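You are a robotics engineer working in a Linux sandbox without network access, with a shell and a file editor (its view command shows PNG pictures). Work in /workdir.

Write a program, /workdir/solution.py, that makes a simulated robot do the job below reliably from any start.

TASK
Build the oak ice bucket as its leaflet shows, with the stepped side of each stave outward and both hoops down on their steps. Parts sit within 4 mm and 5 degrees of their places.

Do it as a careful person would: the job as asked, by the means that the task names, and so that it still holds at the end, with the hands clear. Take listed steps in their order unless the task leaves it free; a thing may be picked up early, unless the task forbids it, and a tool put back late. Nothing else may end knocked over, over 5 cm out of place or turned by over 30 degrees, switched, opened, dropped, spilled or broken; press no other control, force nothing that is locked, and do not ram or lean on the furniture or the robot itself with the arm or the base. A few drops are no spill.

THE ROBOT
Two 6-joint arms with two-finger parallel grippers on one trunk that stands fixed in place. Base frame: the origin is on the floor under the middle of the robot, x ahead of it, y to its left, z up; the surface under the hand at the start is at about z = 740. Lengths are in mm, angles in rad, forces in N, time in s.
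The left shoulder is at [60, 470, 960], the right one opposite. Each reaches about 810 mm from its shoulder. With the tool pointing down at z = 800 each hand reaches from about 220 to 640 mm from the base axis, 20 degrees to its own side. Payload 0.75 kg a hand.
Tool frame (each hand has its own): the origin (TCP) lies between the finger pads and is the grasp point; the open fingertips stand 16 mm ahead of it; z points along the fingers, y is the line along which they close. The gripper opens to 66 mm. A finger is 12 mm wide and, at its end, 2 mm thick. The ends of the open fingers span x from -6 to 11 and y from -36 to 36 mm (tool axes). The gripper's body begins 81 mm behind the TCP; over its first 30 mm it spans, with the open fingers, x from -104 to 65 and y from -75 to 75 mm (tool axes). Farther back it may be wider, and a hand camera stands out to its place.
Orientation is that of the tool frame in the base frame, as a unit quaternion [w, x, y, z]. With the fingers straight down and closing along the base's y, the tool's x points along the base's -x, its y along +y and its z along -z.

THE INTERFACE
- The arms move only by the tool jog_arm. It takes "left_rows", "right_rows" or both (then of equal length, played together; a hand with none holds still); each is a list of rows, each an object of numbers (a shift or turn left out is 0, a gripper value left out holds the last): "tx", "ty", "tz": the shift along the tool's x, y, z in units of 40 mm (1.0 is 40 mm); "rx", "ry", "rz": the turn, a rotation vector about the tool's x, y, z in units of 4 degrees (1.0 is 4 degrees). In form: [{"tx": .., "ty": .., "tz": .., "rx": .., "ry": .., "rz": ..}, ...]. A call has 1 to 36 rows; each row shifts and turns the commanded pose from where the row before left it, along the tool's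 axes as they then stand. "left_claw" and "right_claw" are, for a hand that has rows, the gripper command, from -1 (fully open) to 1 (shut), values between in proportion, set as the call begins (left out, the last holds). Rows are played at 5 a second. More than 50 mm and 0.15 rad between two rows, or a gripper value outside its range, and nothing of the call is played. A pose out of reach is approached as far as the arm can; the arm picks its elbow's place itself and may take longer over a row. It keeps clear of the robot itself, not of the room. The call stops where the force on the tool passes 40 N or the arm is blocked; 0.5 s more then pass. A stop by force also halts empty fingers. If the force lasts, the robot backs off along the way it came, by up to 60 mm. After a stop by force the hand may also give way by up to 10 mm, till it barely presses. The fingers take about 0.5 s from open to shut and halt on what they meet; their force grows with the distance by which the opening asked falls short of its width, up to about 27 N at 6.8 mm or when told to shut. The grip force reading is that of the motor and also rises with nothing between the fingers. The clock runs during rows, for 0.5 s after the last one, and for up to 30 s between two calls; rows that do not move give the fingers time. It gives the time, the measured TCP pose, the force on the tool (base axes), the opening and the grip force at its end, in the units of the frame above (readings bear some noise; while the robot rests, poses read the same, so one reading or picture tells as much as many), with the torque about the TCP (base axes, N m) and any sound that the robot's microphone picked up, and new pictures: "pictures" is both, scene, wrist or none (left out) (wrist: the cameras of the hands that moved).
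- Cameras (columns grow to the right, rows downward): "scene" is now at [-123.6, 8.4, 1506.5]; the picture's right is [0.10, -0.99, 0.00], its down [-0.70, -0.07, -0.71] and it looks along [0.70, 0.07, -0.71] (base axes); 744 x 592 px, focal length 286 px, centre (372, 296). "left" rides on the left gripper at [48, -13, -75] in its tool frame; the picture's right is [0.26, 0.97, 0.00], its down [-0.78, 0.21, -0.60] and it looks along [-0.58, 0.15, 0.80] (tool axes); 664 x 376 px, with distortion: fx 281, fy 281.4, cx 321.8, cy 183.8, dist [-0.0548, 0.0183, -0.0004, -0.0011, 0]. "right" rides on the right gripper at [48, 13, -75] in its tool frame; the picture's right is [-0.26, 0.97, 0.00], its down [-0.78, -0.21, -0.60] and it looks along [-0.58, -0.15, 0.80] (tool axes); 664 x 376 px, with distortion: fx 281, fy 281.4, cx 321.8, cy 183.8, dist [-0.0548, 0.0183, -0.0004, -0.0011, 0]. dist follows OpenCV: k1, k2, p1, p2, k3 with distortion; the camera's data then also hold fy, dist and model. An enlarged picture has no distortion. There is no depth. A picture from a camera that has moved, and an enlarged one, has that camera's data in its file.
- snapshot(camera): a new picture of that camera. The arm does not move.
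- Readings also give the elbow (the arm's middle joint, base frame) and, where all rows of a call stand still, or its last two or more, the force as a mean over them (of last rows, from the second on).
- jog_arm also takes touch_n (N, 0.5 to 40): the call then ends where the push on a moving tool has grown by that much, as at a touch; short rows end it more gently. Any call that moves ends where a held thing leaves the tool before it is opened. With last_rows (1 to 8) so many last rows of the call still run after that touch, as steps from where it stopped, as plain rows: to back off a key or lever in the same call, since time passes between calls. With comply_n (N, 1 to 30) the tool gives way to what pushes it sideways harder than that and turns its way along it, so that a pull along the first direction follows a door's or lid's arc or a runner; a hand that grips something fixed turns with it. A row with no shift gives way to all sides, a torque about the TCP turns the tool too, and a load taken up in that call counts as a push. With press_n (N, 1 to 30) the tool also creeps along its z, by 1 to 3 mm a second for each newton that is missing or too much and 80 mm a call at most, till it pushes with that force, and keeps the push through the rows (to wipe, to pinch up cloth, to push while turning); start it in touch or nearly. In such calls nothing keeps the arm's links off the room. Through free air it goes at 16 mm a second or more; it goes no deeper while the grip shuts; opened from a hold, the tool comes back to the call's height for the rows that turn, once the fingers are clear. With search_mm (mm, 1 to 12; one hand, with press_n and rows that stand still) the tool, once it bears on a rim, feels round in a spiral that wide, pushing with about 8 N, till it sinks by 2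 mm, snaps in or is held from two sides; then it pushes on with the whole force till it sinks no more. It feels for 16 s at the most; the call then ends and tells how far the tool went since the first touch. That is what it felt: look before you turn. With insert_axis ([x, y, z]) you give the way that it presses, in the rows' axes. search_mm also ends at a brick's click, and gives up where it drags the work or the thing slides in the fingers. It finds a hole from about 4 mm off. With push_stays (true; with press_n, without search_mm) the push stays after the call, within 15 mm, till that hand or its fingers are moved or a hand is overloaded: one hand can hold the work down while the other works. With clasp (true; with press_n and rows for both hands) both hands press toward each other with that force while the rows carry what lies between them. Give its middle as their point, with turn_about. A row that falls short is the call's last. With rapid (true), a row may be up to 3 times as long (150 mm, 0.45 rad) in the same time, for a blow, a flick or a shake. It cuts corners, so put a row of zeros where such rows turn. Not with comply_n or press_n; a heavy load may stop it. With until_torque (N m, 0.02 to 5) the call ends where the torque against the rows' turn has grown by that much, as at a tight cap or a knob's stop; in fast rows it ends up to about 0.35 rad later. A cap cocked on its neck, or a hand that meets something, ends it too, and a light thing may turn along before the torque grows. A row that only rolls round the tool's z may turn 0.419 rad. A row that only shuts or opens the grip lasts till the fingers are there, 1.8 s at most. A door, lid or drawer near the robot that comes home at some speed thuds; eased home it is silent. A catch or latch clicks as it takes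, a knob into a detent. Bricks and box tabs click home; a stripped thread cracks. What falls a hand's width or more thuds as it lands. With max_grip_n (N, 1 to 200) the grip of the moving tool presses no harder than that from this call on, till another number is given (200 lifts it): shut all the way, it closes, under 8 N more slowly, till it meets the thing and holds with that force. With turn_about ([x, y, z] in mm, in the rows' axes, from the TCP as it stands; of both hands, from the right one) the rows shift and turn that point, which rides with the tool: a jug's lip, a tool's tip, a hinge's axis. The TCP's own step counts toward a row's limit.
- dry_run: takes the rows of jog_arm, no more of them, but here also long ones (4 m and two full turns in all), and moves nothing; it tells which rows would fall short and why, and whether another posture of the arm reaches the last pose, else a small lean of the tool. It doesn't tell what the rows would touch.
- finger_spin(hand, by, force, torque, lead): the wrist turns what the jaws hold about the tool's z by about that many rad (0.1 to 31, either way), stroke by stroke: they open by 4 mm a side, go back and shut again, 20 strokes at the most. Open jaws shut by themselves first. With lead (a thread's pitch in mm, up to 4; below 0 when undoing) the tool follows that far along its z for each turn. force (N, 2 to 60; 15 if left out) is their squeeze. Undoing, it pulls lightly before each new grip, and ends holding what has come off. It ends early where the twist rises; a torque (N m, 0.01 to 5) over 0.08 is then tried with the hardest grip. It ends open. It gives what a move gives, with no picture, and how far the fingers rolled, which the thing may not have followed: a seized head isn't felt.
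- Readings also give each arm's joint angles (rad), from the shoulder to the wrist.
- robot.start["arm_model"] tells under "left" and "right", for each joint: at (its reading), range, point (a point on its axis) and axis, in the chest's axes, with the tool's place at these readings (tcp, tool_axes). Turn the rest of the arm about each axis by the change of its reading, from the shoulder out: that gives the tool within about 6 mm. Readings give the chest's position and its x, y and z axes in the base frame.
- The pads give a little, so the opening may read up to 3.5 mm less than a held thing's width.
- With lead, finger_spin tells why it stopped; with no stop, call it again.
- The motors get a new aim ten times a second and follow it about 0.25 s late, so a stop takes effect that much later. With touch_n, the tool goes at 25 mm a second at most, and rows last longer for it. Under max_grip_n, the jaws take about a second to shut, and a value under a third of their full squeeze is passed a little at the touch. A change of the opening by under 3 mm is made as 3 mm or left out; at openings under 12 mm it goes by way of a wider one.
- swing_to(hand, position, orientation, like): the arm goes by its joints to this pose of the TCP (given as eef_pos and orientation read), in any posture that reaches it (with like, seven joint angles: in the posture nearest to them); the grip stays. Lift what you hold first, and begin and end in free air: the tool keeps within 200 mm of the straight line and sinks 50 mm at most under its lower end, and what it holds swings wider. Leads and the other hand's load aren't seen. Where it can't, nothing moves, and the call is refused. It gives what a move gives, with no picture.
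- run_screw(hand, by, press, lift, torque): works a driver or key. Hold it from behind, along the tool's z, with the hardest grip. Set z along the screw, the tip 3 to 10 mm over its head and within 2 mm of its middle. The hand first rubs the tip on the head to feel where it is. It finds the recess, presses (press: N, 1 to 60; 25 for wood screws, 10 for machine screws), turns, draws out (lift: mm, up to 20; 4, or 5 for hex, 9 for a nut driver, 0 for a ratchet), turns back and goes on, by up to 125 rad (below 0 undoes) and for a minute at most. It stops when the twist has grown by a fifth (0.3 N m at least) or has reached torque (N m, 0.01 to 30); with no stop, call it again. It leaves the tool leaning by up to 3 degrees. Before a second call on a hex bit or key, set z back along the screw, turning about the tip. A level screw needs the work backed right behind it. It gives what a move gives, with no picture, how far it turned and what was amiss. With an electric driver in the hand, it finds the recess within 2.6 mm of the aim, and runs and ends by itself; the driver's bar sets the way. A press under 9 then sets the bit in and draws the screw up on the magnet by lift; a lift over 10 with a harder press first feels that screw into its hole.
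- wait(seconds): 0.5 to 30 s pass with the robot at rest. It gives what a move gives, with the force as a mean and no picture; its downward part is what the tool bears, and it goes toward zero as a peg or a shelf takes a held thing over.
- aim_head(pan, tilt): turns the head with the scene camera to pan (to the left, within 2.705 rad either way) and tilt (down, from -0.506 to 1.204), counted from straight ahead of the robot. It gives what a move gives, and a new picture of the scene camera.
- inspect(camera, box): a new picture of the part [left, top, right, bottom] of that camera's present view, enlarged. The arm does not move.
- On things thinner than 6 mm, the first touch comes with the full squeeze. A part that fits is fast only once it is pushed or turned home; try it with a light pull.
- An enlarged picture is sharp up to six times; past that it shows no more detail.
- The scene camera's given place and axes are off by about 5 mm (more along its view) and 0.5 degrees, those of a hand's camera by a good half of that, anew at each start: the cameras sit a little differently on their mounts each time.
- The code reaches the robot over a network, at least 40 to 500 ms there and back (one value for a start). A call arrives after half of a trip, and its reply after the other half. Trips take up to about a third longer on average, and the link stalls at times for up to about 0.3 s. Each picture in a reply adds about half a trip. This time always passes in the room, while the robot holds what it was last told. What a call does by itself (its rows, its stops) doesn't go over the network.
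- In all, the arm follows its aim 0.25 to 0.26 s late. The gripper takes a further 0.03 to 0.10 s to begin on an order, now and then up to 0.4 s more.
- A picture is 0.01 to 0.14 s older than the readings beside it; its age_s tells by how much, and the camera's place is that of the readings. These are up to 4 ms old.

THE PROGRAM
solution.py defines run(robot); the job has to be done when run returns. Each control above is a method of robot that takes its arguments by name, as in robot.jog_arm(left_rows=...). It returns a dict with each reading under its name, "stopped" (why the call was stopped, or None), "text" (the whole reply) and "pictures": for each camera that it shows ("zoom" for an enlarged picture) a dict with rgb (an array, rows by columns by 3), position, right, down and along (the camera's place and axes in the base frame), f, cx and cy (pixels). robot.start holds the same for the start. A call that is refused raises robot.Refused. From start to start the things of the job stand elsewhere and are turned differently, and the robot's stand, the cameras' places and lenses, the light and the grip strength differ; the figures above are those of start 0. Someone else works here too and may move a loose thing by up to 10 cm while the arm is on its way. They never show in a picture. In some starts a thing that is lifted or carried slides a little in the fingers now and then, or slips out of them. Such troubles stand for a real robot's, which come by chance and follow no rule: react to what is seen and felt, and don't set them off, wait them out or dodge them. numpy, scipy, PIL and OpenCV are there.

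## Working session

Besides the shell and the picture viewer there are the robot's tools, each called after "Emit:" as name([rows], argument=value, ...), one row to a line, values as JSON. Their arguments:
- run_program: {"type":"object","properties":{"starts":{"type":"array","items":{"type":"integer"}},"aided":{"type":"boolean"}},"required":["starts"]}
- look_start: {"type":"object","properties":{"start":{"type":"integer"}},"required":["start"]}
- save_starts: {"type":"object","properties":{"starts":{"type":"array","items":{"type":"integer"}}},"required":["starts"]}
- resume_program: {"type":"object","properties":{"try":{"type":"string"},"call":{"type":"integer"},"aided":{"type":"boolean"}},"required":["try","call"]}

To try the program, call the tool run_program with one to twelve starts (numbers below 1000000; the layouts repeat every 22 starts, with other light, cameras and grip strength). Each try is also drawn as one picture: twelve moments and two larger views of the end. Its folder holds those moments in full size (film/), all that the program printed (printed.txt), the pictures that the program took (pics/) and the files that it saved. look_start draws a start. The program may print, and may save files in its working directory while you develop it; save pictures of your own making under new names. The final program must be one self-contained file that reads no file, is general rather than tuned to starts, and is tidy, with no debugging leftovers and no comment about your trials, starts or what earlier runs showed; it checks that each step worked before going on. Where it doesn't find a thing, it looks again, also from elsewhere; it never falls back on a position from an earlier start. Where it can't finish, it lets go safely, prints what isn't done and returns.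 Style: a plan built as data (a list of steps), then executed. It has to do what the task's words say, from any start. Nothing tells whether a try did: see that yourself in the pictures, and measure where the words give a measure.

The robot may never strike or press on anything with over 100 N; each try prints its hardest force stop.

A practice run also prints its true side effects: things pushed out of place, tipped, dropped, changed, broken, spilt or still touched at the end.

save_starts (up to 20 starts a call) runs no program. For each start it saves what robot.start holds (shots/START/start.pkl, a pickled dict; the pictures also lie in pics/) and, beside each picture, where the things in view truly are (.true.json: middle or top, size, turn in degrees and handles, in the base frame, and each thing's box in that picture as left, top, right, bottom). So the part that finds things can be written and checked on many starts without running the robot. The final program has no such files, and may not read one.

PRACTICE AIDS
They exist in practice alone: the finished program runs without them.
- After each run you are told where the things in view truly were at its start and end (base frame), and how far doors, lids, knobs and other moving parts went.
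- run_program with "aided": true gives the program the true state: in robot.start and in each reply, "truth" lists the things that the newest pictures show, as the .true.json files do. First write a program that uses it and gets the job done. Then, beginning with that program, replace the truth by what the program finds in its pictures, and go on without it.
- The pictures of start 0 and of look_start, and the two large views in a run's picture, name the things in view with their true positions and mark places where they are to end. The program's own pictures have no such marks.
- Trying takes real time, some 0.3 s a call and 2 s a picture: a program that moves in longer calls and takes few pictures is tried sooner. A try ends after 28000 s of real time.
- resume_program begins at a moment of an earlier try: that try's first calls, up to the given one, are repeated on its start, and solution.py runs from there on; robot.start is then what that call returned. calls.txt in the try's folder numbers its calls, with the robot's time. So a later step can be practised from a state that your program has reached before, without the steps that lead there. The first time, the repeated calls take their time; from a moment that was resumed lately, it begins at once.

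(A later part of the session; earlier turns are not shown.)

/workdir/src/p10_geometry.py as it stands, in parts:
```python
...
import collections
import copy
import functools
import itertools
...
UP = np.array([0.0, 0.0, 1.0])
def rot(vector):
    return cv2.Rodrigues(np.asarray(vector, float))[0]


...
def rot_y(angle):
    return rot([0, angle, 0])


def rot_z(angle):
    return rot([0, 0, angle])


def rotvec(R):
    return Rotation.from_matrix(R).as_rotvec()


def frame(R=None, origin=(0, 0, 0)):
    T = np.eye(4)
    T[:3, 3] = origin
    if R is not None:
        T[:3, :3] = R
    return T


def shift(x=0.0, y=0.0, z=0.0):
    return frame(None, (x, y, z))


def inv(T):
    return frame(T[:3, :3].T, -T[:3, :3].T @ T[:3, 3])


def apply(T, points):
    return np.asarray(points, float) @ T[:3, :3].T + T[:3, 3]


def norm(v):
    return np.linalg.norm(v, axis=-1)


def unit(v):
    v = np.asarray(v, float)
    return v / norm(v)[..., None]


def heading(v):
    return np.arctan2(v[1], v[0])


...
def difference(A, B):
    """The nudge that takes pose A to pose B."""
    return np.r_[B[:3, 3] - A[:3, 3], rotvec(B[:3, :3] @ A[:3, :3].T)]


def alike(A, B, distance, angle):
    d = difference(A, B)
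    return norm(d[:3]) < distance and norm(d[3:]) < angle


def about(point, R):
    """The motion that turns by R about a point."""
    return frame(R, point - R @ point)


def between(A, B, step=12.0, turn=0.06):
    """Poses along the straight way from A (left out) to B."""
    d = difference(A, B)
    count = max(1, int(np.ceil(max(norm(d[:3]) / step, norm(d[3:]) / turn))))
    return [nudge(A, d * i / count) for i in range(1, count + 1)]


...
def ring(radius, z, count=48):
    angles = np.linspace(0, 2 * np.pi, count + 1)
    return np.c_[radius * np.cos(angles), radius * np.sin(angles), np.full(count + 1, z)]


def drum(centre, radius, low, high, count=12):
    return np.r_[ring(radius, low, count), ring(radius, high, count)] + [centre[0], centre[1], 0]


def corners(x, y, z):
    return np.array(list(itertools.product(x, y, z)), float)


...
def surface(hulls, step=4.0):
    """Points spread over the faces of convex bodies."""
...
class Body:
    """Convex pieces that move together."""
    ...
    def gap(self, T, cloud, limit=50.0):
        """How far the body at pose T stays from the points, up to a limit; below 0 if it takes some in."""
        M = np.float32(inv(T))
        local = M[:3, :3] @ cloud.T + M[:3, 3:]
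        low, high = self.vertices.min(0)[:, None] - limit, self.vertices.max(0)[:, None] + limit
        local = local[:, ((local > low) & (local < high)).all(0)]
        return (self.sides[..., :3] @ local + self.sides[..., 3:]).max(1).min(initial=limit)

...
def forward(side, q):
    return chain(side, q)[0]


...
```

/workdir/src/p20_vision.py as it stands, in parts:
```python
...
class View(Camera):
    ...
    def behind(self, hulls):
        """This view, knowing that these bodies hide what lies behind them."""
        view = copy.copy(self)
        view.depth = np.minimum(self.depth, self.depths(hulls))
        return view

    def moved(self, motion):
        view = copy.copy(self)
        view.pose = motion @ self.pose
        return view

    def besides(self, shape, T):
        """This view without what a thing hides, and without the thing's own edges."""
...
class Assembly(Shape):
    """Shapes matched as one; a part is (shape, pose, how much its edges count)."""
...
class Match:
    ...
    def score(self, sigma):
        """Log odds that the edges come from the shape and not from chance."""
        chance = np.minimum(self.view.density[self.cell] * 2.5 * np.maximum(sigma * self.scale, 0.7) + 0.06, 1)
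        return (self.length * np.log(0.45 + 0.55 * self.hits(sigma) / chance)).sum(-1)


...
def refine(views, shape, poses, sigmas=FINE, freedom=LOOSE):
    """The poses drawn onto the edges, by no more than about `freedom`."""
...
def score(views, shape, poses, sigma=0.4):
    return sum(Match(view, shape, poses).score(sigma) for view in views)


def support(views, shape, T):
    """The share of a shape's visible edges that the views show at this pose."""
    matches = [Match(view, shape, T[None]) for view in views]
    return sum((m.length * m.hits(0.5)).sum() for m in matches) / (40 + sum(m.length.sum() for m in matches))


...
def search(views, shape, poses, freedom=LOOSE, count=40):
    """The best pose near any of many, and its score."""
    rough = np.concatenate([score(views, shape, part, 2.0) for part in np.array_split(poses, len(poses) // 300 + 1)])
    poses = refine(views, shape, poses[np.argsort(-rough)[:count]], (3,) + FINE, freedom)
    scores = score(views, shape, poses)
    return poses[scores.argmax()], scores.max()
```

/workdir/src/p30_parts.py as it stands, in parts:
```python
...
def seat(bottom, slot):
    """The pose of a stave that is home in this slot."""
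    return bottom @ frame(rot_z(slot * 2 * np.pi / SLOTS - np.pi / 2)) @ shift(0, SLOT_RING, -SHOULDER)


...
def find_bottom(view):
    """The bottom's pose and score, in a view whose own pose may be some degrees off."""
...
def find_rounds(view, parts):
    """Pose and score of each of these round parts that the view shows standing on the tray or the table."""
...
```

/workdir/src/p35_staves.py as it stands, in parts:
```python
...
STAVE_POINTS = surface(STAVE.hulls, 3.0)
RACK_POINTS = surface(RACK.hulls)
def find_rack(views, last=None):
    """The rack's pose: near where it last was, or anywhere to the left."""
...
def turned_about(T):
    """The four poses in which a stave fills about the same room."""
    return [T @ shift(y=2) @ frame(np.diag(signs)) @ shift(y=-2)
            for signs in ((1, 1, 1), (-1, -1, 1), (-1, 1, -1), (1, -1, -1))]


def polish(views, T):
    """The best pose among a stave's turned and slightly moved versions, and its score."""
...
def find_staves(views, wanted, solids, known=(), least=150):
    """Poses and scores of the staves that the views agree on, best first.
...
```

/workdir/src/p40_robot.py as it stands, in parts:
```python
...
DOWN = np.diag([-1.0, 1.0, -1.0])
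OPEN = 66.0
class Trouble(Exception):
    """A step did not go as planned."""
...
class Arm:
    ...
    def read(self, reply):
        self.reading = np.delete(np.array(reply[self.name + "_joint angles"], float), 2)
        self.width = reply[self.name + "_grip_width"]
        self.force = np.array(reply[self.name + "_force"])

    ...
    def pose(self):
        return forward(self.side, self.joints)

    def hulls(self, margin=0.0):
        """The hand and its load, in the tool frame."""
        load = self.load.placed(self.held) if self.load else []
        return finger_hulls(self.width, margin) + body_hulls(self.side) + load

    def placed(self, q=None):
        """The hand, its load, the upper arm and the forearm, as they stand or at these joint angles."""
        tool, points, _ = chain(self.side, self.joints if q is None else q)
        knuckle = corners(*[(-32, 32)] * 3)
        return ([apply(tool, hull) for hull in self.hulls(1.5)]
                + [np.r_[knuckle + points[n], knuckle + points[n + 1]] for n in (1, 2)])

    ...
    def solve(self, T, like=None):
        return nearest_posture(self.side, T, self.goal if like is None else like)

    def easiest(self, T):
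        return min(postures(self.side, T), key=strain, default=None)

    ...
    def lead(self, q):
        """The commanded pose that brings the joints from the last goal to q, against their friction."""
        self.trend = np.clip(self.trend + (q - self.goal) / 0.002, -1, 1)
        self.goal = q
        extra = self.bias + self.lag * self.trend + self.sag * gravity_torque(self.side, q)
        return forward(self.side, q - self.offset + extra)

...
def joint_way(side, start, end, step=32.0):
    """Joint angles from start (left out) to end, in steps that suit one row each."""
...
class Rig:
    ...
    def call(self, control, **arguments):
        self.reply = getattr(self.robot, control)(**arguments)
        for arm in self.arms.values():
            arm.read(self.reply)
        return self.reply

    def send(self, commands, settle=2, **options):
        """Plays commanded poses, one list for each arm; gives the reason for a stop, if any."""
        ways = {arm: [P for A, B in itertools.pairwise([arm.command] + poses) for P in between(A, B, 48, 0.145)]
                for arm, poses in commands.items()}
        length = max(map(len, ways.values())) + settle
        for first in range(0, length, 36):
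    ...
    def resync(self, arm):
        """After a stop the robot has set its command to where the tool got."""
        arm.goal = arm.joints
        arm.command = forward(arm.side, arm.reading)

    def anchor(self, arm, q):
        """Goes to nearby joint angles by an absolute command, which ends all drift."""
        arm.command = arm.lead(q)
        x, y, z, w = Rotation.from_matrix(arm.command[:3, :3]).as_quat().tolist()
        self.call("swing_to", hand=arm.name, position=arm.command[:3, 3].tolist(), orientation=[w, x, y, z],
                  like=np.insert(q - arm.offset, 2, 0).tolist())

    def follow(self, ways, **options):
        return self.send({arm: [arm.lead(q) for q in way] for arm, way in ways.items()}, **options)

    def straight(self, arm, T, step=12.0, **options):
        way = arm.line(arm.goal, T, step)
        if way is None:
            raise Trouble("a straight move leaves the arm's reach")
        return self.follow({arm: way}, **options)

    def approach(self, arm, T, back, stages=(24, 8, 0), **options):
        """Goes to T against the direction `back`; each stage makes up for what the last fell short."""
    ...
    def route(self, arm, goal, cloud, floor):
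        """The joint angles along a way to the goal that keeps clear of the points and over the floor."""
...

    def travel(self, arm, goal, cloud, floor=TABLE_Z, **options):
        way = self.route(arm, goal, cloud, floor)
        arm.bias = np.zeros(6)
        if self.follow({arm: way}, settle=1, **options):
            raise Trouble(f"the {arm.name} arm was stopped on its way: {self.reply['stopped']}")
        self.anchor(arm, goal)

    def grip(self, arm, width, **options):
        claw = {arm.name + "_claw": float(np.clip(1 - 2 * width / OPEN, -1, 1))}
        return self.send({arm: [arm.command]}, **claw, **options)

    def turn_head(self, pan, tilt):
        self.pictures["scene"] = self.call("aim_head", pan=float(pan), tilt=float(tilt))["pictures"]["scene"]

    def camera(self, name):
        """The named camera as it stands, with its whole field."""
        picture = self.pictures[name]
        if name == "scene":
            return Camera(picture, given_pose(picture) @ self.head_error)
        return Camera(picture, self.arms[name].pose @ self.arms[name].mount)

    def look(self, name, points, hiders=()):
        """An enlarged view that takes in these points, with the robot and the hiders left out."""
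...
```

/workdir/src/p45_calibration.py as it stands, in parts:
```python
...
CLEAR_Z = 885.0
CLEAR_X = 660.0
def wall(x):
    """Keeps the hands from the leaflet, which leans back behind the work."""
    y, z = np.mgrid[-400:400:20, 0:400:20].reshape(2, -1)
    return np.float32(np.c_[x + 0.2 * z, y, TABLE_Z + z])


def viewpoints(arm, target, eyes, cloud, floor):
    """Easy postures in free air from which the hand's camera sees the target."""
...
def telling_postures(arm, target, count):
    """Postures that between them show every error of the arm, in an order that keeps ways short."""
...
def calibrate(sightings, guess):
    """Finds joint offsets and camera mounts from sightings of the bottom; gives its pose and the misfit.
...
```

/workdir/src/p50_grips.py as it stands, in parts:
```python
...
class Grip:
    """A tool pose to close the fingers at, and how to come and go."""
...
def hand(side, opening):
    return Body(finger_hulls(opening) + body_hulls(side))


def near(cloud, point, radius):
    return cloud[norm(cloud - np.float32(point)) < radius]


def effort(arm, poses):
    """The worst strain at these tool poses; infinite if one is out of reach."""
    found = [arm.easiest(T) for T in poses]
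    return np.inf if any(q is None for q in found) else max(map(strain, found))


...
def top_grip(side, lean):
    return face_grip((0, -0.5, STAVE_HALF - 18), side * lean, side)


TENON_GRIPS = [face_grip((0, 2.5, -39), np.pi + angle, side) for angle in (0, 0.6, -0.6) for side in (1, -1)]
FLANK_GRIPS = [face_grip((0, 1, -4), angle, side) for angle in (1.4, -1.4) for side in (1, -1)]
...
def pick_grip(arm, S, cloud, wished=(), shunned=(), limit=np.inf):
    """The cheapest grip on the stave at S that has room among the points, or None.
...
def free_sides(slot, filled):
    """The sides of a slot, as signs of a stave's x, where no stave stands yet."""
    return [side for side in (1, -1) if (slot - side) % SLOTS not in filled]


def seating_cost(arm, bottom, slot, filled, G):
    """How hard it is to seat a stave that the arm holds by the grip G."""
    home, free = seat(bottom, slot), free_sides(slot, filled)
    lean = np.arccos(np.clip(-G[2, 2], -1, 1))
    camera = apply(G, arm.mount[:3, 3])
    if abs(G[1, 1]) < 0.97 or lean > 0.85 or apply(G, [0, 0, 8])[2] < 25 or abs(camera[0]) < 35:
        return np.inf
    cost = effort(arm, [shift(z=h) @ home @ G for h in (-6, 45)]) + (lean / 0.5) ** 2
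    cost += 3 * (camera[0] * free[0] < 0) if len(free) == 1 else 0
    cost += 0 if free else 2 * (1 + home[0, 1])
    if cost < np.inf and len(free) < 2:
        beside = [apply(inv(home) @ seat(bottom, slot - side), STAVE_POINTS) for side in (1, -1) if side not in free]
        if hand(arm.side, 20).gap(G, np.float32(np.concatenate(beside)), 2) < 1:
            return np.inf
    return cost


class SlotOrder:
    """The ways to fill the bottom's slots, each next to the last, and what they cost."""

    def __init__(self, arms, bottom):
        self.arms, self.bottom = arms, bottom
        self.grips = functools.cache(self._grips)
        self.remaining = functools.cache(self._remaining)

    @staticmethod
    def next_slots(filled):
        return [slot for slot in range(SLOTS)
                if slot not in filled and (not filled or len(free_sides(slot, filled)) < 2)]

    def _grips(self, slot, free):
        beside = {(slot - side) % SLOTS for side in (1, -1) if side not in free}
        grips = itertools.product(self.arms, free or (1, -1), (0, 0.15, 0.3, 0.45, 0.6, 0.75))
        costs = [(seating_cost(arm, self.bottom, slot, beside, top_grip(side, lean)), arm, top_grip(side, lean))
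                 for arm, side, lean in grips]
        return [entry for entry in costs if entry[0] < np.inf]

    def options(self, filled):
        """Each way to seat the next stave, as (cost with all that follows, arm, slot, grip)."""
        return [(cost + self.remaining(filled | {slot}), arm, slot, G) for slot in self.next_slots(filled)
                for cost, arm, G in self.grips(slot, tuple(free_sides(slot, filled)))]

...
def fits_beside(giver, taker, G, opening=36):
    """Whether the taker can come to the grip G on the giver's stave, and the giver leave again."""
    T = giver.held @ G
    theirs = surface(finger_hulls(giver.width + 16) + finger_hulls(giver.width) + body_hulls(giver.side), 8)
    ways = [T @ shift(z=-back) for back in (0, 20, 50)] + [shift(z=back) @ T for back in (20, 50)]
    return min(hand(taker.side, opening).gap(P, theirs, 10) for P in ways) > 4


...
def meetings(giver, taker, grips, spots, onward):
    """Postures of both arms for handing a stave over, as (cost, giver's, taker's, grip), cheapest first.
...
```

```bash
cd /workdir; python - <<'EOF'
s=open('src/p40_robot.py').read()
s=s.replace('''        self.reply = getattr(self.robot, control)(**arguments)
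        for arm in self.arms.values():
            arm.read(self.reply)
        return self.reply
''','''        self.reply = getattr(self.robot, control)(**arguments)
        for arm in self.arms.values():
            arm.read(self.reply)
        for arm in self.arms.values():
            if arm.load is STAVE and arm.width < 1.5:
                arm.load = None
                self.resync(arm)
                raise Trouble(f"the stave slipped from the {arm.name} hand")
        return self.reply
''')
s=s.replace('''        arm.command = arm.lead(q)
        x, y, z, w = Rotation.from_matrix(arm.command[:3, :3]).as_quat().tolist()
        self.call("swing_to", hand=arm.name, position=arm.command[:3, 3].tolist(), orientation=[w, x, y, z],
                  like=np.insert(q - arm.offset, 2, 0).tolist())
''','''        T = arm.lead(q)
        x, y, z, w = Rotation.from_matrix(T[:3, :3]).as_quat().tolist()
        with contextlib.suppress(self.robot.Refused):
            self.call("swing_to", hand=arm.name, position=T[:3, 3].tolist(), orientation=[w, x, y, z],
                      like=np.insert(q - arm.offset, 2, 0).tolist())
            arm.command = T
''')
s=s.replace('''    def travel(self, arm, goal, cloud, floor=TABLE_Z, **options):
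        way = self.route(arm, goal, cloud, floor)
        arm.bias = np.zeros(6)
        if self.follow({arm: way}, settle=1, **options):
            raise Trouble(f"the {arm.name} arm was stopped on its way: {self.reply['stopped']}")
        self.anchor(arm, goal)

    def grip(self, arm, width, **options):
        claw = {arm.name + "_claw": float(np.clip(1 - 2 * width / OPEN, -1, 1))}
        return self.send({arm: [arm.command]}, **claw, **options)
''','''    def travel(self, arm, goal, cloud, floor=TABLE_Z, opening=None):
        if goal is None:
            raise Trouble(f"a place is out of the {arm.name} arm's reach")
        if opening is None and np.abs(goal - arm.goal).max() < 0.002:
            return
        way = self.route(arm, goal, cloud, floor)
        arm.bias = np.zeros(6)
        if self.follow({arm: way}, settle=1, **({} if opening is None else arm.claw(opening))):
            raise Trouble(f"the {arm.name} arm was stopped on its way: {self.reply['stopped']}")
        self.anchor(arm, goal)

    def grip(self, arm, opening, **options):
        return self.send({arm: [arm.command]}, **arm.claw(opening), **options)

    def back_off(self, arm, way):
        """Shifts the hand from where it truly is, as far along the way as it reaches."""
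        arm.goal, arm.bias = arm.joints, np.zeros(6)
        for share in (1, 0.6, 0.3):
            line = arm.line(arm.goal, shift(*share * way) @ arm.pose, 8)
            if line:
                return self.follow({arm: line}, settle=1)
        return None
''')
s=s.replace('''    def hulls(self, margin=0.0):''','''    def claw(self, opening):
        return {self.name + "_claw": float(np.clip(1 - 2 * opening / OPEN, -1, 1))}

    def hulls(self, margin=0.0):''')
open('src/p40_robot.py','w').write(s)
s=open('src/p10_geometry.py').read()
s=s.replace("import copy\n","import contextlib\nimport copy\n")
open('src/p10_geometry.py','w').write(s)
EOF
cat > src/p55_bench.py <<'EOF'
from p50_grips import *
# ---------------------------------------------------- keeping track of things

BOTTOM_POINTS = surface(BOTTOM.hulls, 5.0)
CLOSE = (3, 3, 3, 0.01, 0.01, 0.015)
HEAD_AIMS = [(0.1, 0.8), (-0.15, 0.75), (0.35, 0.85)]
SIDE_VIEWS = [(-0.2, 0, 1), (-0.3, -0.7, 1), (-0.6, 0.3, 1)]


class Bench:
    """Where the things on the table are, as last seen."""

    def __init__(self):
        self.bottom = None
        self.rack = None
        self.filled = frozenset()
        self.mounted = []
        self.rounds = {}
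        self.staves = []
        self.misses = []
        self.failed_grips = []
        self.surveys = 0
        self.front = np.inf

    def bucket(self):
        """The bucket as far as it is built, about the bottom's origin."""
        return Assembly([(BOTTOM, np.eye(4), 1.0)] + [(STAVE, seat(np.eye(4), slot), 0.3) for slot in self.filled]
                        + [(part.shape, shift(z=part.place), 0.5) for part in self.mounted])

    def bucket_points(self):
        points = [BOTTOM_POINTS] + [apply(seat(np.eye(4), slot), STAVE_POINTS) for slot in self.filled]
        return apply(self.bottom, np.concatenate(points + [part.points + part.place * UP for part in self.mounted]))

    def furnishings(self, but=None):
        """Points on the rack and on the round parts that wait on the tray."""
        points = [apply(self.rounds[part.name], part.points) for part in ROUNDS
                  if part.name in self.rounds and part is not but]
        return np.float32(np.concatenate(points + [apply(self.rack, RACK_POINTS)]))

    def cloud(self, but=None):
        """Points on everything but one loose stave or round part."""
        points = [apply(S, STAVE_POINTS) for S, _ in self.staves if S is not but]
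        far = max([CLEAR_X] + [S[0, 3] + 40 for S, _ in self.staves])
        return np.float32(np.concatenate(points + [self.furnishings(but), self.bucket_points(), wall(far)]))

    def doubt(self, S, points):
        """What it costs to go for a stave that was seen with this score."""
        return max(0, 330 - points) / 30 + 4 * sum(norm(S[:3, 3] - spot) < 30 for spot in self.misses)


def parked(arm):
    return arm.easiest(frame(DOWN, (300, 540 * arm.side, 1100)))


def vantage(arm, target, way, distance, cloud):
    """A posture from which the hand's camera sees the target from about this way and distance."""
    rng = np.random.default_rng(0)
    for spread in (0.1, 0.2, 0.35, 0.6):
        eyes = target + distance * unit(unit(way) + rng.normal(size=(10, 3)) * spread)
        found = viewpoints(arm, target, eyes, cloud, CLEAR_Z)
        if found:
            return min(found, key=lambda q: np.abs(q - parked(arm)).max())
    return parked(arm)


def survey_spot(bench):
    """Where to look for staves: about the surest one, or else over the table in turn."""
    likely = [S[:3, 3] for S, points in sorted(bench.staves, key=lambda stave: bench.doubt(*stave))
              if bench.doubt(S, points) < 7.5]
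    if likely:
        return np.r_[np.mean(near(np.array(likely), likely[0], 220), 0)[:2], TABLE_Z + 20]
    x, y, _ = bench.rack[:3, 3]
    spots = [(x, y), (x - 110, y + 90), (x + 60, y - 170), bench.bottom[:2, 3], (x + 70, y + 130), (x - 120, y - 100)]
    return np.r_[spots[bench.surveys % len(spots)], TABLE_Z + 20]


def rest(rig, bench, arm):
    """Takes an arm out of the other's way; the left one waits where it overlooks the staves."""
    if arm.name == "left" and len(bench.filled) < SLOTS:
        goal = vantage(arm, survey_spot(bench), (0, 0.8, 1), 410, wall(CLEAR_X - 30))
    else:
        goal = arm.easiest(frame(DOWN, (310, 330 * arm.side, 1040)))
    rig.travel(arm, goal, bench.cloud(), TABLE_Z + 40)


def wide_look(rig, arm, spot):
    across = rig.camera(arm.name).pose[:3, 0]
    return rig.look(arm.name, [spot - 280 * across, spot + 280 * across])


def survey(rig, bench):
    """Finds the rack and the loose staves, from the head and from two places of the left hand."""
    arm, spot = rig.left, survey_spot(bench)
    rest(rig, bench, arm)
    views = [rig.look("scene", drum(spot, 270, TABLE_Z, TABLE_Z + 60)), wide_look(rig, arm, spot)]
    way = SIDE_VIEWS[bench.surveys % len(SIDE_VIEWS)]
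    rig.travel(arm, vantage(arm, spot, way, 400, wall(CLEAR_X - 30)), bench.cloud(), CLEAR_Z)
    views.append(wide_look(rig, arm, spot))
    bench.surveys += 1
    if norm(spot - bench.rack[:3, 3]) < 170:
        bench.rack = find_rack(views, bench.rack)
    bucket = bench.bucket()
    views = [view.besides(RACK, bench.rack).besides(bucket, bench.bottom) for view in views]
    bench.staves = find_staves(views, lambda points: norm(points - spot) < 330,
                               np.float32(np.r_[bench.furnishings(), bench.bucket_points()]),
                               [S for S, _ in bench.staves], 100)


def bucket_in(view, bench, hulls=(), spread=2.0):
    """The bucket's pose in a view, close to where it is known to be, and the share of it that shows."""
    bucket = bench.bucket()
    view = view.behind(bucket.placed(bench.bottom) + list(hulls))
    T, _ = fit([view], bucket, bench.bottom, np.array([1, 1, 1, 0, 0, 0.006]) * spread, 8, 1, CLOSE)
    return T, support([view], bucket, T)


def find_bucket(rig, bench):
    """Follows the bucket, should it have been pushed or moved."""
    bucket = bench.bucket()
    for radius in (110, 230):
        view = rig.look("scene", drum(bench.bottom[:3, 3], radius, TABLE_Z, TABLE_Z + 140))
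        guess = bench.bottom
        if radius > 110:
            x, y, z = guess[:3, 3]
            grid = itertools.product(np.arange(-140, 141, 5), np.arange(-140, 141, 5), np.radians([-10, 0, 10]))
            poses = np.array([frame(rot_z(yaw) @ guess[:3, :3], (x + dx, y + dy, z)) for dx, dy, yaw in grid])
            guess = search([view], BOTTOM, poses, LEVEL)[0]
            guess = search([view], bucket, np.array([guess @ frame(rot_z(yaw)) for yaw in np.radians(range(0, 360, 6))]),
                           LEVEL, 20)[0]
        view = view.behind(bucket.placed(guess))
        T, _ = fit([view], bucket, guess, [3, 3, 0, 0, 0, 0.03], 12, 1, LEVEL)
        if support([view], bucket, T) > 0.35:
            bench.bottom = T
            return
    raise Trouble("the bucket is not to be seen")


def aligned_views(rig, bench, arm, points):
    """The hand's view and the head's, each set right by the bucket that it shows; and the tool's pose."""
    load = arm.load.placed(arm.pose @ arm.held) if arm.load else []
    points = np.r_[points, drum(bench.bottom[:3, 3], 78, TABLE_Z + 10, bench.bottom[2, 3])]
    views, tool = [], None
    for name in (arm.name, "scene"):
        view = rig.look(name, points)
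        T, share = bucket_in(view, bench, load)
        if share > 0.25:
            views.append(view.moved(bench.bottom @ inv(T)).besides(bench.bucket(), bench.bottom))
            if name == arm.name:
                tool = views[0].pose @ inv(arm.mount)
    if not views:
        raise Trouble("the bucket is not where it was")
    return views, arm.pose if tool is None else tool


# ------------------------------------------------------------ getting ready

def learn_arms(rig, bench):
    """Shows the bottom to both hand cameras from many postures, which tells where the hands truly are."""
    for arm in rig.arms.values():
        arm.offset = np.zeros(6)
        rig.anchor(arm, arm.joints)
    rig.follow({arm: joint_way(arm.side, arm.goal, parked(arm)) for arm in rig.arms.values()})
    for aim in HEAD_AIMS:
        rig.turn_head(*aim)
        rough, _ = find_bottom(rig.look("scene", drum((490, 10), 260, TABLE_Z, TABLE_Z + 30)))
        if rough is not None:
            scene = rig.look("scene", drum(rough[:3, 3], 100, TABLE_Z, TABLE_Z + 30))
            seen, points = find_bottom(scene)
            if points > 400:
                break
    else:
        raise Trouble("the bucket's bottom is not to be seen")
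    guess = frame(rot_z(heading(seen[:, 0])), (*seen[:2, 3], TABLE_Z + BOTTOM_HEIGHT))
    sightings = []
    for arm in rig.arms.values():
        for q in telling_postures(arm, guess[:3, 3], 8):
            rig.travel(arm, q, wall(CLEAR_X - 30), CLEAR_Z)
            view = rig.look(arm.name, drum(guess[:3, 3], 105, TABLE_Z, TABLE_Z + 50))
            T, points = find_bottom(view)
            if points > 600:
                sightings.append((arm, arm.reading, view.given, inv(view.pose) @ T))
        rig.travel(arm, parked(arm), wall(CLEAR_X - 30), CLEAR_Z)
        if sum(owner is arm for owner, *_ in sightings) < 5:
            raise Trouble(f"the {arm.name} hand's camera saw the bottom too seldom")
    bench.bottom, misfits = calibrate(sightings, guess)
    for arm in rig.arms.values():
        arm.goal = arm.goal + arm.offset
    if np.sort(misfits)[-3] > 8:
        raise Trouble("the pictures of the bottom do not agree")
    slots = np.round((heading(bench.bottom[:, 0]) - heading(seen[:, 0])) * SLOTS / (2 * np.pi))
    seen = seen @ frame(rot_z(slots * 2 * np.pi / SLOTS))
    rig.head_error = inv(scene.given) @ bench.bottom @ inv(seen) @ scene.pose


def find_parts(rig, bench):
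    """Finds the rack, the staves, the hoops, the liner and the lid."""
    x, y, _ = bench.bottom[:3, 3]
    bench.rack = find_rack([rig.look("scene", drum((510, 270), 280, TABLE_Z, TABLE_Z + 60))])
    for radius in (300, 240, 380):
        missing = [part for part in ROUNDS if part.name not in bench.rounds]
        if missing:
            view = rig.look("scene", drum((480, y - 290), radius, TABLE_Z, TABLE_Z + 60))
            bench.rounds.update({name: T for name, (T, _) in find_rounds(view, missing).items()})
    bench.front = min([x] + [T[0, 3] for T in bench.rounds.values()])
    survey(rig, bench)
    if len(bench.staves) < SLOTS:
        survey(rig, bench)
EOF
cat > src/p60_staves.py <<'EOF'
from p55_bench import *
# ---------------------------------------------------------- handling staves

STAND_OFF = 55.0
HANDOVER_COST = 2.5


def stave_corners(S):
    return apply(S, corners((-24, 24), (-12, 16), (-68, 68)))


def shortfall(arm, T):
    return norm(arm.pose[:3, 3] - T[:3, 3])


def carrier(rig):
    return next((arm for arm in rig.arms.values() if arm.load), None)


def let_go(rig, arm, opening, way):
    """Opens the hand and draws it away."""
    arm.load = None
    rig.grip(arm, opening, settle=3)
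    rig.back_off(arm, way)


def measure_held_stave(rig, arm):
    """Looks how the stave lies in the fingers."""
    guess = arm.pose @ arm.held
    view = rig.look(arm.name, stave_corners(guess))
    S, _ = fit([view], STAVE, guess, [2, 2, 2, 0.06, 0.06, 0.06], 30)
    if support([view], STAVE, S) < 0.5:
        turns = itertools.product(np.arange(-1.5, 1.6, 0.15), (-0.3, 0, 0.3), range(-16, 17, 8), (-6, 0, 6))
        poses = [arm.pose @ about(8 * UP, rot_y(turn)) @ shift(z=out) @ arm.held @ frame(rot_z(roll), along * UP)
                 for turn, roll, along, out in turns]
        S = max(S, search([view], STAVE, np.array(poses))[0], key=lambda T: score([view], STAVE, T[None]))
    S, _ = polish([view], S)
    if support([view], STAVE, S) < 0.3:
        raise Trouble(f"no stave shows in the {arm.name} hand")
    arm.held = arm.mount @ inv(view.pose) @ S


def choose_grip(rig, bench, S, limit, wished=()):
    """The best grip of either arm on a loose stave; one that stands can be taken as it is to be seated."""
    best, cloud = None, bench.cloud(S)
    for arm in rig.arms.values():
        holds = [(-1.0, grip.pose, grip.width) for grip in wished if grip.arm is arm]
        if S[2, 2] > 0.97:
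            options = SlotOrder.of(rig, bench).options(bench.filled)
            least = min([cost for cost, *_ in options], default=0)
            holds += [(cost - least - HANDOVER_COST, S @ G, 8) for cost, owner, _, G in options if owner is arm]
        grip = pick_grip(arm, S, cloud, holds, bench.failed_grips, limit)
        if grip:
            best, limit = grip, grip.cost
    return best


def choose_stave(rig, bench):
    """The loose stave that is surest and easiest to take, those that lie highest first, and its grip."""
    best, least = None, 16.0
    ranked = [(bench.doubt(S, points) - (S[2, 3] - TABLE_Z) / 25, S) for S, points in bench.staves]
    for extra, S in sorted(ranked, key=lambda entry: entry[0]):
        grip = choose_grip(rig, bench, S, least - extra)
        if grip:
            best, least = (S, grip), grip.cost + extra
    if best is None:
        bench.misses += [S[:3, 3] for S, _ in bench.staves]
        raise Trouble("no stave is found that can be gripped")
    return best


def take_stave(rig, bench, S, grip):
    """Goes to a loose stave, makes sure of it from close by, grips it and lifts it."""
    for _ in range(3):
        arm = grip.arm
        rest(rig, bench, rig.other(arm))
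        rig.travel(arm, arm.solve(grip.back(STAND_OFF), arm.easiest(grip.pose)), bench.cloud(), opening=grip.opening)
        others = [P for P, _ in bench.staves if P is not S]
        view = rig.look(arm.name, drum(S[:3, 3], 70, S[2, 3] - 30, S[2, 3] + 30).tolist() + stave_corners(S).tolist())
        view = view.behind([hull for P in others if norm(P[:3, 3] - S[:3, 3]) < 150 for hull in STAVE.placed(P)])
        seen, points = polish([view], fit([view], STAVE, S, [3, 3, 3, 0.04, 0.04, 0.04])[0])
        if support([view], STAVE, seen) < 0.4:
            bench.misses.append(S[:3, 3])
            raise Trouble("a stave is not where it was seen")
        motion = min((P @ inv(S) for P in turned_about(seen)), key=lambda M: norm(rotvec(M[:3, :3])))
        bench.staves = [(seen, points) if P is S else (P, sure) for P, sure in bench.staves]
        S, planned = seen, Grip(0, arm, motion @ grip.pose, grip.opening, grip.width)
        grip = choose_grip(rig, bench, S, 20, [planned])
        if grip is None:
            bench.misses.append(S[:3, 3])
            raise Trouble("there is no room to grip a stave")
        if grip.arm is arm and alike(grip.back(STAND_OFF), arm.pose, 25, 0.3):
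            break
    else:
        raise Trouble("no grip on a stave could be settled")
    back = -grip.pose[:3, 2]
    if abs(arm.width - grip.opening) > 3:
        rig.grip(arm, grip.opening)
    if not rig.approach(arm, grip.pose, back) and shortfall(arm, grip.pose) < 5:
        rig.grip(arm, 0, settle=4)
        if abs(arm.width - grip.width) < 7 and arm.width > 2.5:
            arm.load, arm.held = STAVE, inv(arm.pose) @ S
    if not arm.load:
        bench.failed_grips.append(grip.pose)
        let_go(rig, arm, grip.opening, back * STAND_OFF)
        raise Trouble("the fingers did not get hold of a stave")
    bench.staves = [stave for stave in bench.staves if stave[0] is not S]
    arm.goal = arm.joints
    rig.straight(arm, shift(*grip.lift * 22) @ arm.pose, 3, settle=0)
    rig.back_off(arm, grip.lift * 45)
    measure_held_stave(rig, arm)


def meeting_spots(bench):
    """Places in the air for handing over, best over the bare table."""
    hollow = [bench.bottom] + [T for name, T in bench.rounds.items() if name == LINER.name]
    grid = itertools.product(np.array([20, 90]) + max(bench.front, 370), (-80, 10, 100, 190), (950, 1010))
    return [(sum(max(0, 120 - norm(T[:2, 3] - spot[:2])) for T in hollow) / 60, spot) for spot in grid]


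def hand_over(rig, bench, giver, grips, onward):
    """Passes the stave to the other hand, which takes it by one of these grips."""
    taker, cloud = rig.other(giver), bench.cloud()
    bodies = Body(giver.hulls()), hand(taker.side, 36)
    for _, p, q, G in meetings(giver, taker, grips, meeting_spots(bench), onward)[:150]:
        giving, taking = forward(giver.side, p), forward(taker.side, q)
        leaving = giver.line(p, giving @ shift(z=-STAND_OFF))
        coming = taker.line(q, taking @ shift(z=-STAND_OFF))
        if leaving and coming and min(body.gap(T @ shift(z=-back), cloud) for back in (0, STAND_OFF)
                                      for body, T in zip(bodies, (giving, taking))) > 25:
            break
    else:
        raise Trouble("the hands find no place to meet")
    rig.travel(giver, p, cloud, TABLE_Z + 40)
    rig.travel(taker, coming[-1], cloud, TABLE_Z + 40, opening=36)
    for attempt in range(2):
        guess = giver.pose @ giver.held
        view = rig.look(taker.name, stave_corners(guess))
        S, _ = fit([view], STAVE, guess, [3, 3, 3, 0.03, 0.03, 0.03], 30, freedom=(5, 5, 5, 0.03, 0.03, 0.03))
        if support([view], STAVE, S) > 0.4 and alike(S, guess, 9, 0.1):
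            break
        measure_held_stave(rig, giver)
    else:
        S = giver.pose @ giver.held
    T = S @ G
    if not alike(T, taking, 30, 0.35):
        raise Trouble("the stave has slid in the fingers")
    if not rig.approach(taker, T, -T[:3, 2]) and shortfall(taker, T) < 5:
        rig.grip(taker, 0, settle=4)
        if 3 < taker.width < 15:
            taker.load, taker.held = STAVE, inv(taker.pose) @ S
    if not taker.load:
        let_go(rig, taker, 36, -T[:3, 2] * STAND_OFF)
        raise Trouble("the other hand did not get hold of the stave")
    let_go(rig, giver, giver.width + 18, -giver.pose[:3, 2] * STAND_OFF)
    rest(rig, bench, giver)
    measure_held_stave(rig, taker)


def regrip(rig, bench):
    """Passes the stave between the hands till one holds it fit for a slot; gives that hand and the slot."""
    order = SlotOrder.of(rig, bench)
    for _ in range(6):
        arm = carrier(rig)
        other, G = rig.other(arm), inv(arm.held)
        direct, slot = min((seating_cost(arm, bench.bottom, slot, bench.filled, G)
                            + order.remaining(bench.filled | {slot}), slot) for slot in order.next_slots(bench.filled))
        options = sorted(order.options(bench.filled), key=lambda option: option[0])
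        if not options:
            raise Trouble("no slot is within reach")
        passed = next((option for option in options if option[1] is other and fits_beside(arm, other, option[3])), None)
        twice = options[0][0] + 2 * HANDOVER_COST
        if direct <= min(twice, passed[0] + HANDOVER_COST if passed else np.inf):
            return arm, slot
        if passed and passed[0] + HANDOVER_COST <= twice:
            _, _, slot, G = passed
            hand_over(rig, bench, arm, [G], other.easiest(seat(bench.bottom, slot) @ G))
        else:
            grips = ([G for G in TENON_GRIPS if fits_beside(arm, other, G)]
                     or [G for G in FLANK_GRIPS + [top_grip(1, 0), top_grip(-1, 0)] if fits_beside(arm, other, G)])
            hand_over(rig, bench, arm, grips, other.goal)
    raise Trouble("the stave could not be brought into a fit grip")


# ----------------------------------------------------------- seating staves

TIP = np.array([0, 0, -STAVE_HALF])
HOVER = 3.0
TENON_LENGTH = STAVE_HALF + SHOULDER


def stave_at_bucket(rig, bench, arm):
    """The pose of the held stave, measured against the bucket."""
    views, tool = aligned_views(rig, bench, arm, stave_corners(arm.pose @ arm.held)[::2])
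    S, _ = fit(views, STAVE, tool @ arm.held, [1, 1, 1, 0.012, 0.012, 0.012], 12, 1, (3, 3, 3, 0.04, 0.04, 0.04))
    if support(views, STAVE, S) < 0.3:
        measure_held_stave(rig, arm)
        raise Trouble("the stave has slid in the fingers")
    arm.held = inv(tool) @ S
    return S


def line_up(rig, bench, arm, home, away):
    """Brings the tenon just over its slot; gives the command that holds it there and its height.

    The joints stick, so each try comes down the same way, shifted by what the last one missed.
    """
    aim = about(apply(home, TIP), rot(0.013 * np.cross(UP, away))) @ home
    aim = shift(z=TENON_LENGTH + HOVER) @ aim
    S = stave_at_bucket(rig, bench, arm)
    command = shift(*1.5 * away + UP) @ aim @ inv(S) @ arm.command
    for attempt in range(12):
        above, over = shift(*4 * away + 22 * UP) @ command, shift(z=11) @ command
        way = between(arm.command, above, 8) + [above] + between(above, over, 3) + between(over, command, 2)
        if rig.send({arm: way}):
            raise Trouble("the stave met something over its slot")
        S = stave_at_bucket(rig, bench, arm)
        miss = apply(S, TIP) - apply(aim, TIP)
        across, out, up = miss @ home[:3, :3]
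        turn = difference(S, aim)[3:]
        askew = abs(turn[2]) > 0.018 or norm(turn[:2]) > 0.02
        ease = 1 + max(0, attempt - 3) / 4
        if up < -HOVER - 1.5 and max(abs(across), abs(out)) < 1.2:
            return command, up + HOVER
        if abs(across) < 0.45 * ease and abs(out) < 0.4 * ease and up < 3 and not (askew and attempt < 5):
            return command, up + HOVER
        if askew and attempt < 5:
            command = about(apply(S, TIP), rot(turn)) @ command
        command = shift(*-miss * [0.8, 0.8, 0.7]) @ command
    raise Trouble("the stave could not be lined up with its slot")


def push_home(rig, arm, command, height):
    """Lowers the tenon, wriggles it if it stays on the rim, and presses it down; tells whether it went in."""
    surface_z = arm.pose[2, 3] - height
    low = shift(z=-height - 7) @ command
    rig.send({arm: between(command, low, 1.5)})
    for radius in (2, 4):
        if surface_z - arm.pose[2, 3] < 3:
            rig.send({arm: [shift(*point) @ low for point in ring(radius, -radius / 2, 8)] + [low]})
    if surface_z - arm.pose[2, 3] < 3:
        return False
    rig.send({arm: between(low, shift(z=-12) @ low, 2)})
    return True


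def stands_in(rig, bench, arm, slot):
    """How far over its seat a stave stands in this slot, or None."""
    home = seat(bench.bottom, slot)
    views, _ = aligned_views(rig, bench, arm, stave_corners(home))
    poses = refine(views, STAVE, np.array([shift(z=up) @ home for up in range(0, 15, 2)]),
                   freedom=(1, 1, 3, 0.02, 0.02, 0.02))
    S = poses[score(views, STAVE, poses).argmax()]
    if support(views, STAVE, S) > 0.3 and norm(apply(S, TIP)[:2] - home[:2, 3]) < 3:
        return S[2, 3] - home[2, 3]
    return None


def seat_stave(rig, bench, arm, slot):
    """Puts the held stave's tenon into the slot, lets go and looks that it stands."""
    home, free = seat(bench.bottom, slot), free_sides(slot, bench.filled)
    away = home[:3, :3] @ {0: [0, 2, 0], 1: [sum(free), 0.3, 0], 2: [0, 0, 0]}[len(free)]
    entry = arm.solve(slot_entry(home, free) @ inv(arm.held), arm.easiest(home @ inv(arm.held)))
    rig.travel(arm, entry, bench.cloud(), TABLE_Z + 30)
    for _ in range(3):
        command, height = line_up(rig, bench, arm, home, away)
        if push_home(rig, arm, command, height) and stave_at_bucket(rig, bench, arm)[2, 3] < home[2, 3] + 7:
            break
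        rig.send({arm: between(arm.command, shift(z=15) @ command, 3)})
    else:
        raise Trouble("the stave did not go into its slot")
    rig.send({arm: between(arm.command, shift(z=4) @ arm.command, 2)}, settle=0)
    let_go(rig, arm, 22, unit(UP - arm.pose[:3, 2]) * 50)
    height = stands_in(rig, bench, arm, slot)
    if height is None:
        raise Trouble("the stave did not stay in its slot")
    bench.filled |= {slot}
    rest(rig, bench, arm)


def add_stave(rig, bench):
    """Fetches a stave and stands it in the next slot."""
    if not carrier(rig):
        if bench.filled or bench.misses:
            survey(rig, bench)
        take_stave(rig, bench, *choose_stave(rig, bench))
    arm, slot = regrip(rig, bench)
    rest(rig, bench, rig.other(arm))
    seat_stave(rig, bench, arm, slot)
    find_bucket(rig, bench)
EOF
python - <<'EOF'
s=open('/workdir/src/p50_grips.py').read()
s=s.replace('''def seating_cost(arm''','''def slot_entry(home, free):
    """Where a stave waits before it goes to its seat: over it, and clear of its neighbours."""
    return home @ shift(8 * sum(free), 0 if len(free) == 2 else 22, 45)


def seating_cost(arm''')
s=s.replace("effort(arm, [shift(z=h) @ home @ G for h in (-6, 45)])","effort(arm, [shift(z=-6) @ home @ G, shift(z=45) @ home @ G, slot_entry(home, free) @ G])")
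s=s.replace('''    @staticmethod
    def next_slots''','''    @staticmethod
    def of(rig, bench):
        """The bench's order of slots, worked out anew if the bucket has moved."""
        if bench.order is None or not alike(bench.order.bottom, bench.bottom, 5, 0.05):
            bench.order = SlotOrder(list(rig.arms.values()), bench.bottom)
        return bench.order

    @staticmethod
    def next_slots''')
open('/workdir/src/p50_grips.py','w').write(s)
s=open('/workdir/src/p55_bench.py').read()
s=s.replace("        self.front = np.inf\n","        self.front = np.inf\n        self.order = None\n")
open('/workdir/src/p55_bench.py','w').write(s)
EOF
```

```text
(no output)
```

Emit:
run_program(starts=[0,8])

```text
start 0: the program ran to its end; ended at 548 s after 277 calls; force stops 0; side effects: none; picture: runs/016_start0/film.png
truly, at the start (base frame, mm): bucket bottom middle [526.0, 29.0, 753.0], turned -96.0 degrees; oak stave middle [479.0, 325.0, 771.0], turned 98.0 degrees; oak stave middle [553.0, 405.0, 760.0], turned -53.0 degrees; oak stave middle [482.0, 243.0, 812.0], turned -90.0 degrees; oak stave middle [482.0, 192.0, 812.0], turned -90.0 degrees; oak stave middle [611.0, 456.0, 746.0], turned 112.0 degrees; oak stave middle [609.0, 392.0, 762.0], turned -36.0 degrees; oak stave middle [356.0, 330.0, 747.0], turned 152.0 degrees; oak stave middle [379.0, 274.0, 751.0], turned -160.0 degrees; oak stave middle [633.0, 348.0, 812.0], turned -90.0 degrees; oak stave middle [454.0, 288.0, 762.0], turned -86.0 degrees; oak stave middle [632.0, 244.0, 812.0], turned -90.0 degrees; oak stave middle [650.0, 97.0, 747.0], turned -149.0 degrees; black hoop middle [608.0, -189.0, 757.0], turned -91.0 degrees; brass hoop middle [452.0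, -347.0, 757.0], turned -91.0 degrees; steel liner middle [614.0, -354.0, 802.0], turned -91.0 degrees
truly, at the end (base frame, mm): bucket bottom middle [432.0, 39.0, 753.0], turned -92.0 degrees; oak stave middle [479.0, 325.0, 771.0], turned 98.0 degrees; oak stave middle [553.0, 405.0, 760.0], turned -53.0 degrees; oak stave middle [489.0, 69.0, 814.0], turned 118.0 degrees; oak stave middle [496.0, 37.0, 814.0], turned 87.0 degrees; oak stave middle [611.0, 456.0, 746.0], turned 112.0 degrees; oak stave middle [609.0, 392.0, 762.0], turned -36.0 degrees; oak stave middle [356.0, 330.0, 747.0], turned 152.0 degrees; oak stave middle [379.0, 274.0, 751.0], turned -160.0 degrees; oak stave middle [466.0, 94.0, 814.0], turned 147.0 degrees; oak stave middle [454.0, 288.0, 762.0], turned -86.0 degrees; oak stave middle [632.0, 244.0, 812.0], turned -90.0 degrees; oak stave middle [650.0, 97.0, 747.0], turned -149.0 degrees; black hoop middle [608.0, -189.0, 757.0], turned -91.0 degrees; brass hoop middle [452.0, -347.0, 757.0], turned -91.0 degrees; steel liner middle [614.0, -354.0, 802.0], turned -91.0 degrees
206 stave 3: a stave is not where it was seen
filled 3 t 548 calls 277 cpu 71

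start 8: the program ran to its end; ended at 403 s after 222 calls; force stops 0; side effects: none; picture: runs/016_start8/film.png
truly, at the start (base frame, mm): bucket bottom middle [414.0, -19.0, 753.0], turned -94.0 degrees; oak stave middle [426.0, 274.0, 766.0], turned 158.0 degrees; oak stave middle [281.0, 260.0, 746.0], turned -57.0 degrees; oak stave middle [383.0, 194.0, 812.0], turned -90.0 degrees; oak stave middle [422.0, 82.0, 747.0], turned 90.0 degrees; oak stave middle [522.0, 400.0, 747.0], turned 1.0 degrees; oak stave middle [274.0, 184.0, 746.0], turned -76.0 degrees; oak stave middle [462.0, 186.0, 771.0], turned -102.0 degrees; oak stave middle [570.0, 322.0, 765.0], turned -54.0 degrees; oak stave middle [570.0, 231.0, 774.0], turned -136.0 degrees; oak stave middle [464.0, 143.0, 768.0], turned 85.0 degrees; oak stave middle [533.0, 194.0, 812.0], turned -90.0 degrees; oak stave middle [548.0, 58.0, 747.0], turned 105.0 degrees; black hoop middle [551.0, -209.0, 757.0], turned -2.0 degrees; brass hoop middle [386.0, -395.0, 757.0], turned -90.0 degrees; steel liner middle [548.0, -400.0, 802.0], turned -90.0 degrees
truly, at the end (base frame, mm): bucket bottom middle [414.0, -19.0, 753.0], turned -94.0 degrees; oak stave middle [426.0, 274.0, 766.0], turned 158.0 degrees; oak stave middle [281.0, 260.0, 746.0], turned -57.0 degrees; oak stave middle [473.0, 10.0, 814.0], turned 116.0 degrees; oak stave middle [422.0, 82.0, 747.0], turned 90.0 degrees; oak stave middle [522.0, 400.0, 747.0], turned 1.0 degrees; oak stave middle [274.0, 184.0, 746.0], turned -76.0 degrees; oak stave middle [461.0, 186.0, 771.0], turned -102.0 degrees; oak stave middle [570.0, 322.0, 765.0], turned -54.0 degrees; oak stave middle [479.0, -23.0, 814.0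], turned 86.0 degrees; oak stave middle [464.0, 143.0, 768.0], turned 85.0 degrees; oak stave middle [451.0, 34.0, 814.0], turned 145.0 degrees; oak stave middle [548.0, 58.0, 747.0], turned 105.0 degrees; black hoop middle [551.0, -209.0, 757.0], turned -2.0 degrees; brass hoop middle [386.0, -395.0, 757.0], turned -90.0 degrees; steel liner middle [548.0, -400.0, 802.0], turned -90.0 degrees
filled 3 t 403 calls 222 cpu 57
```

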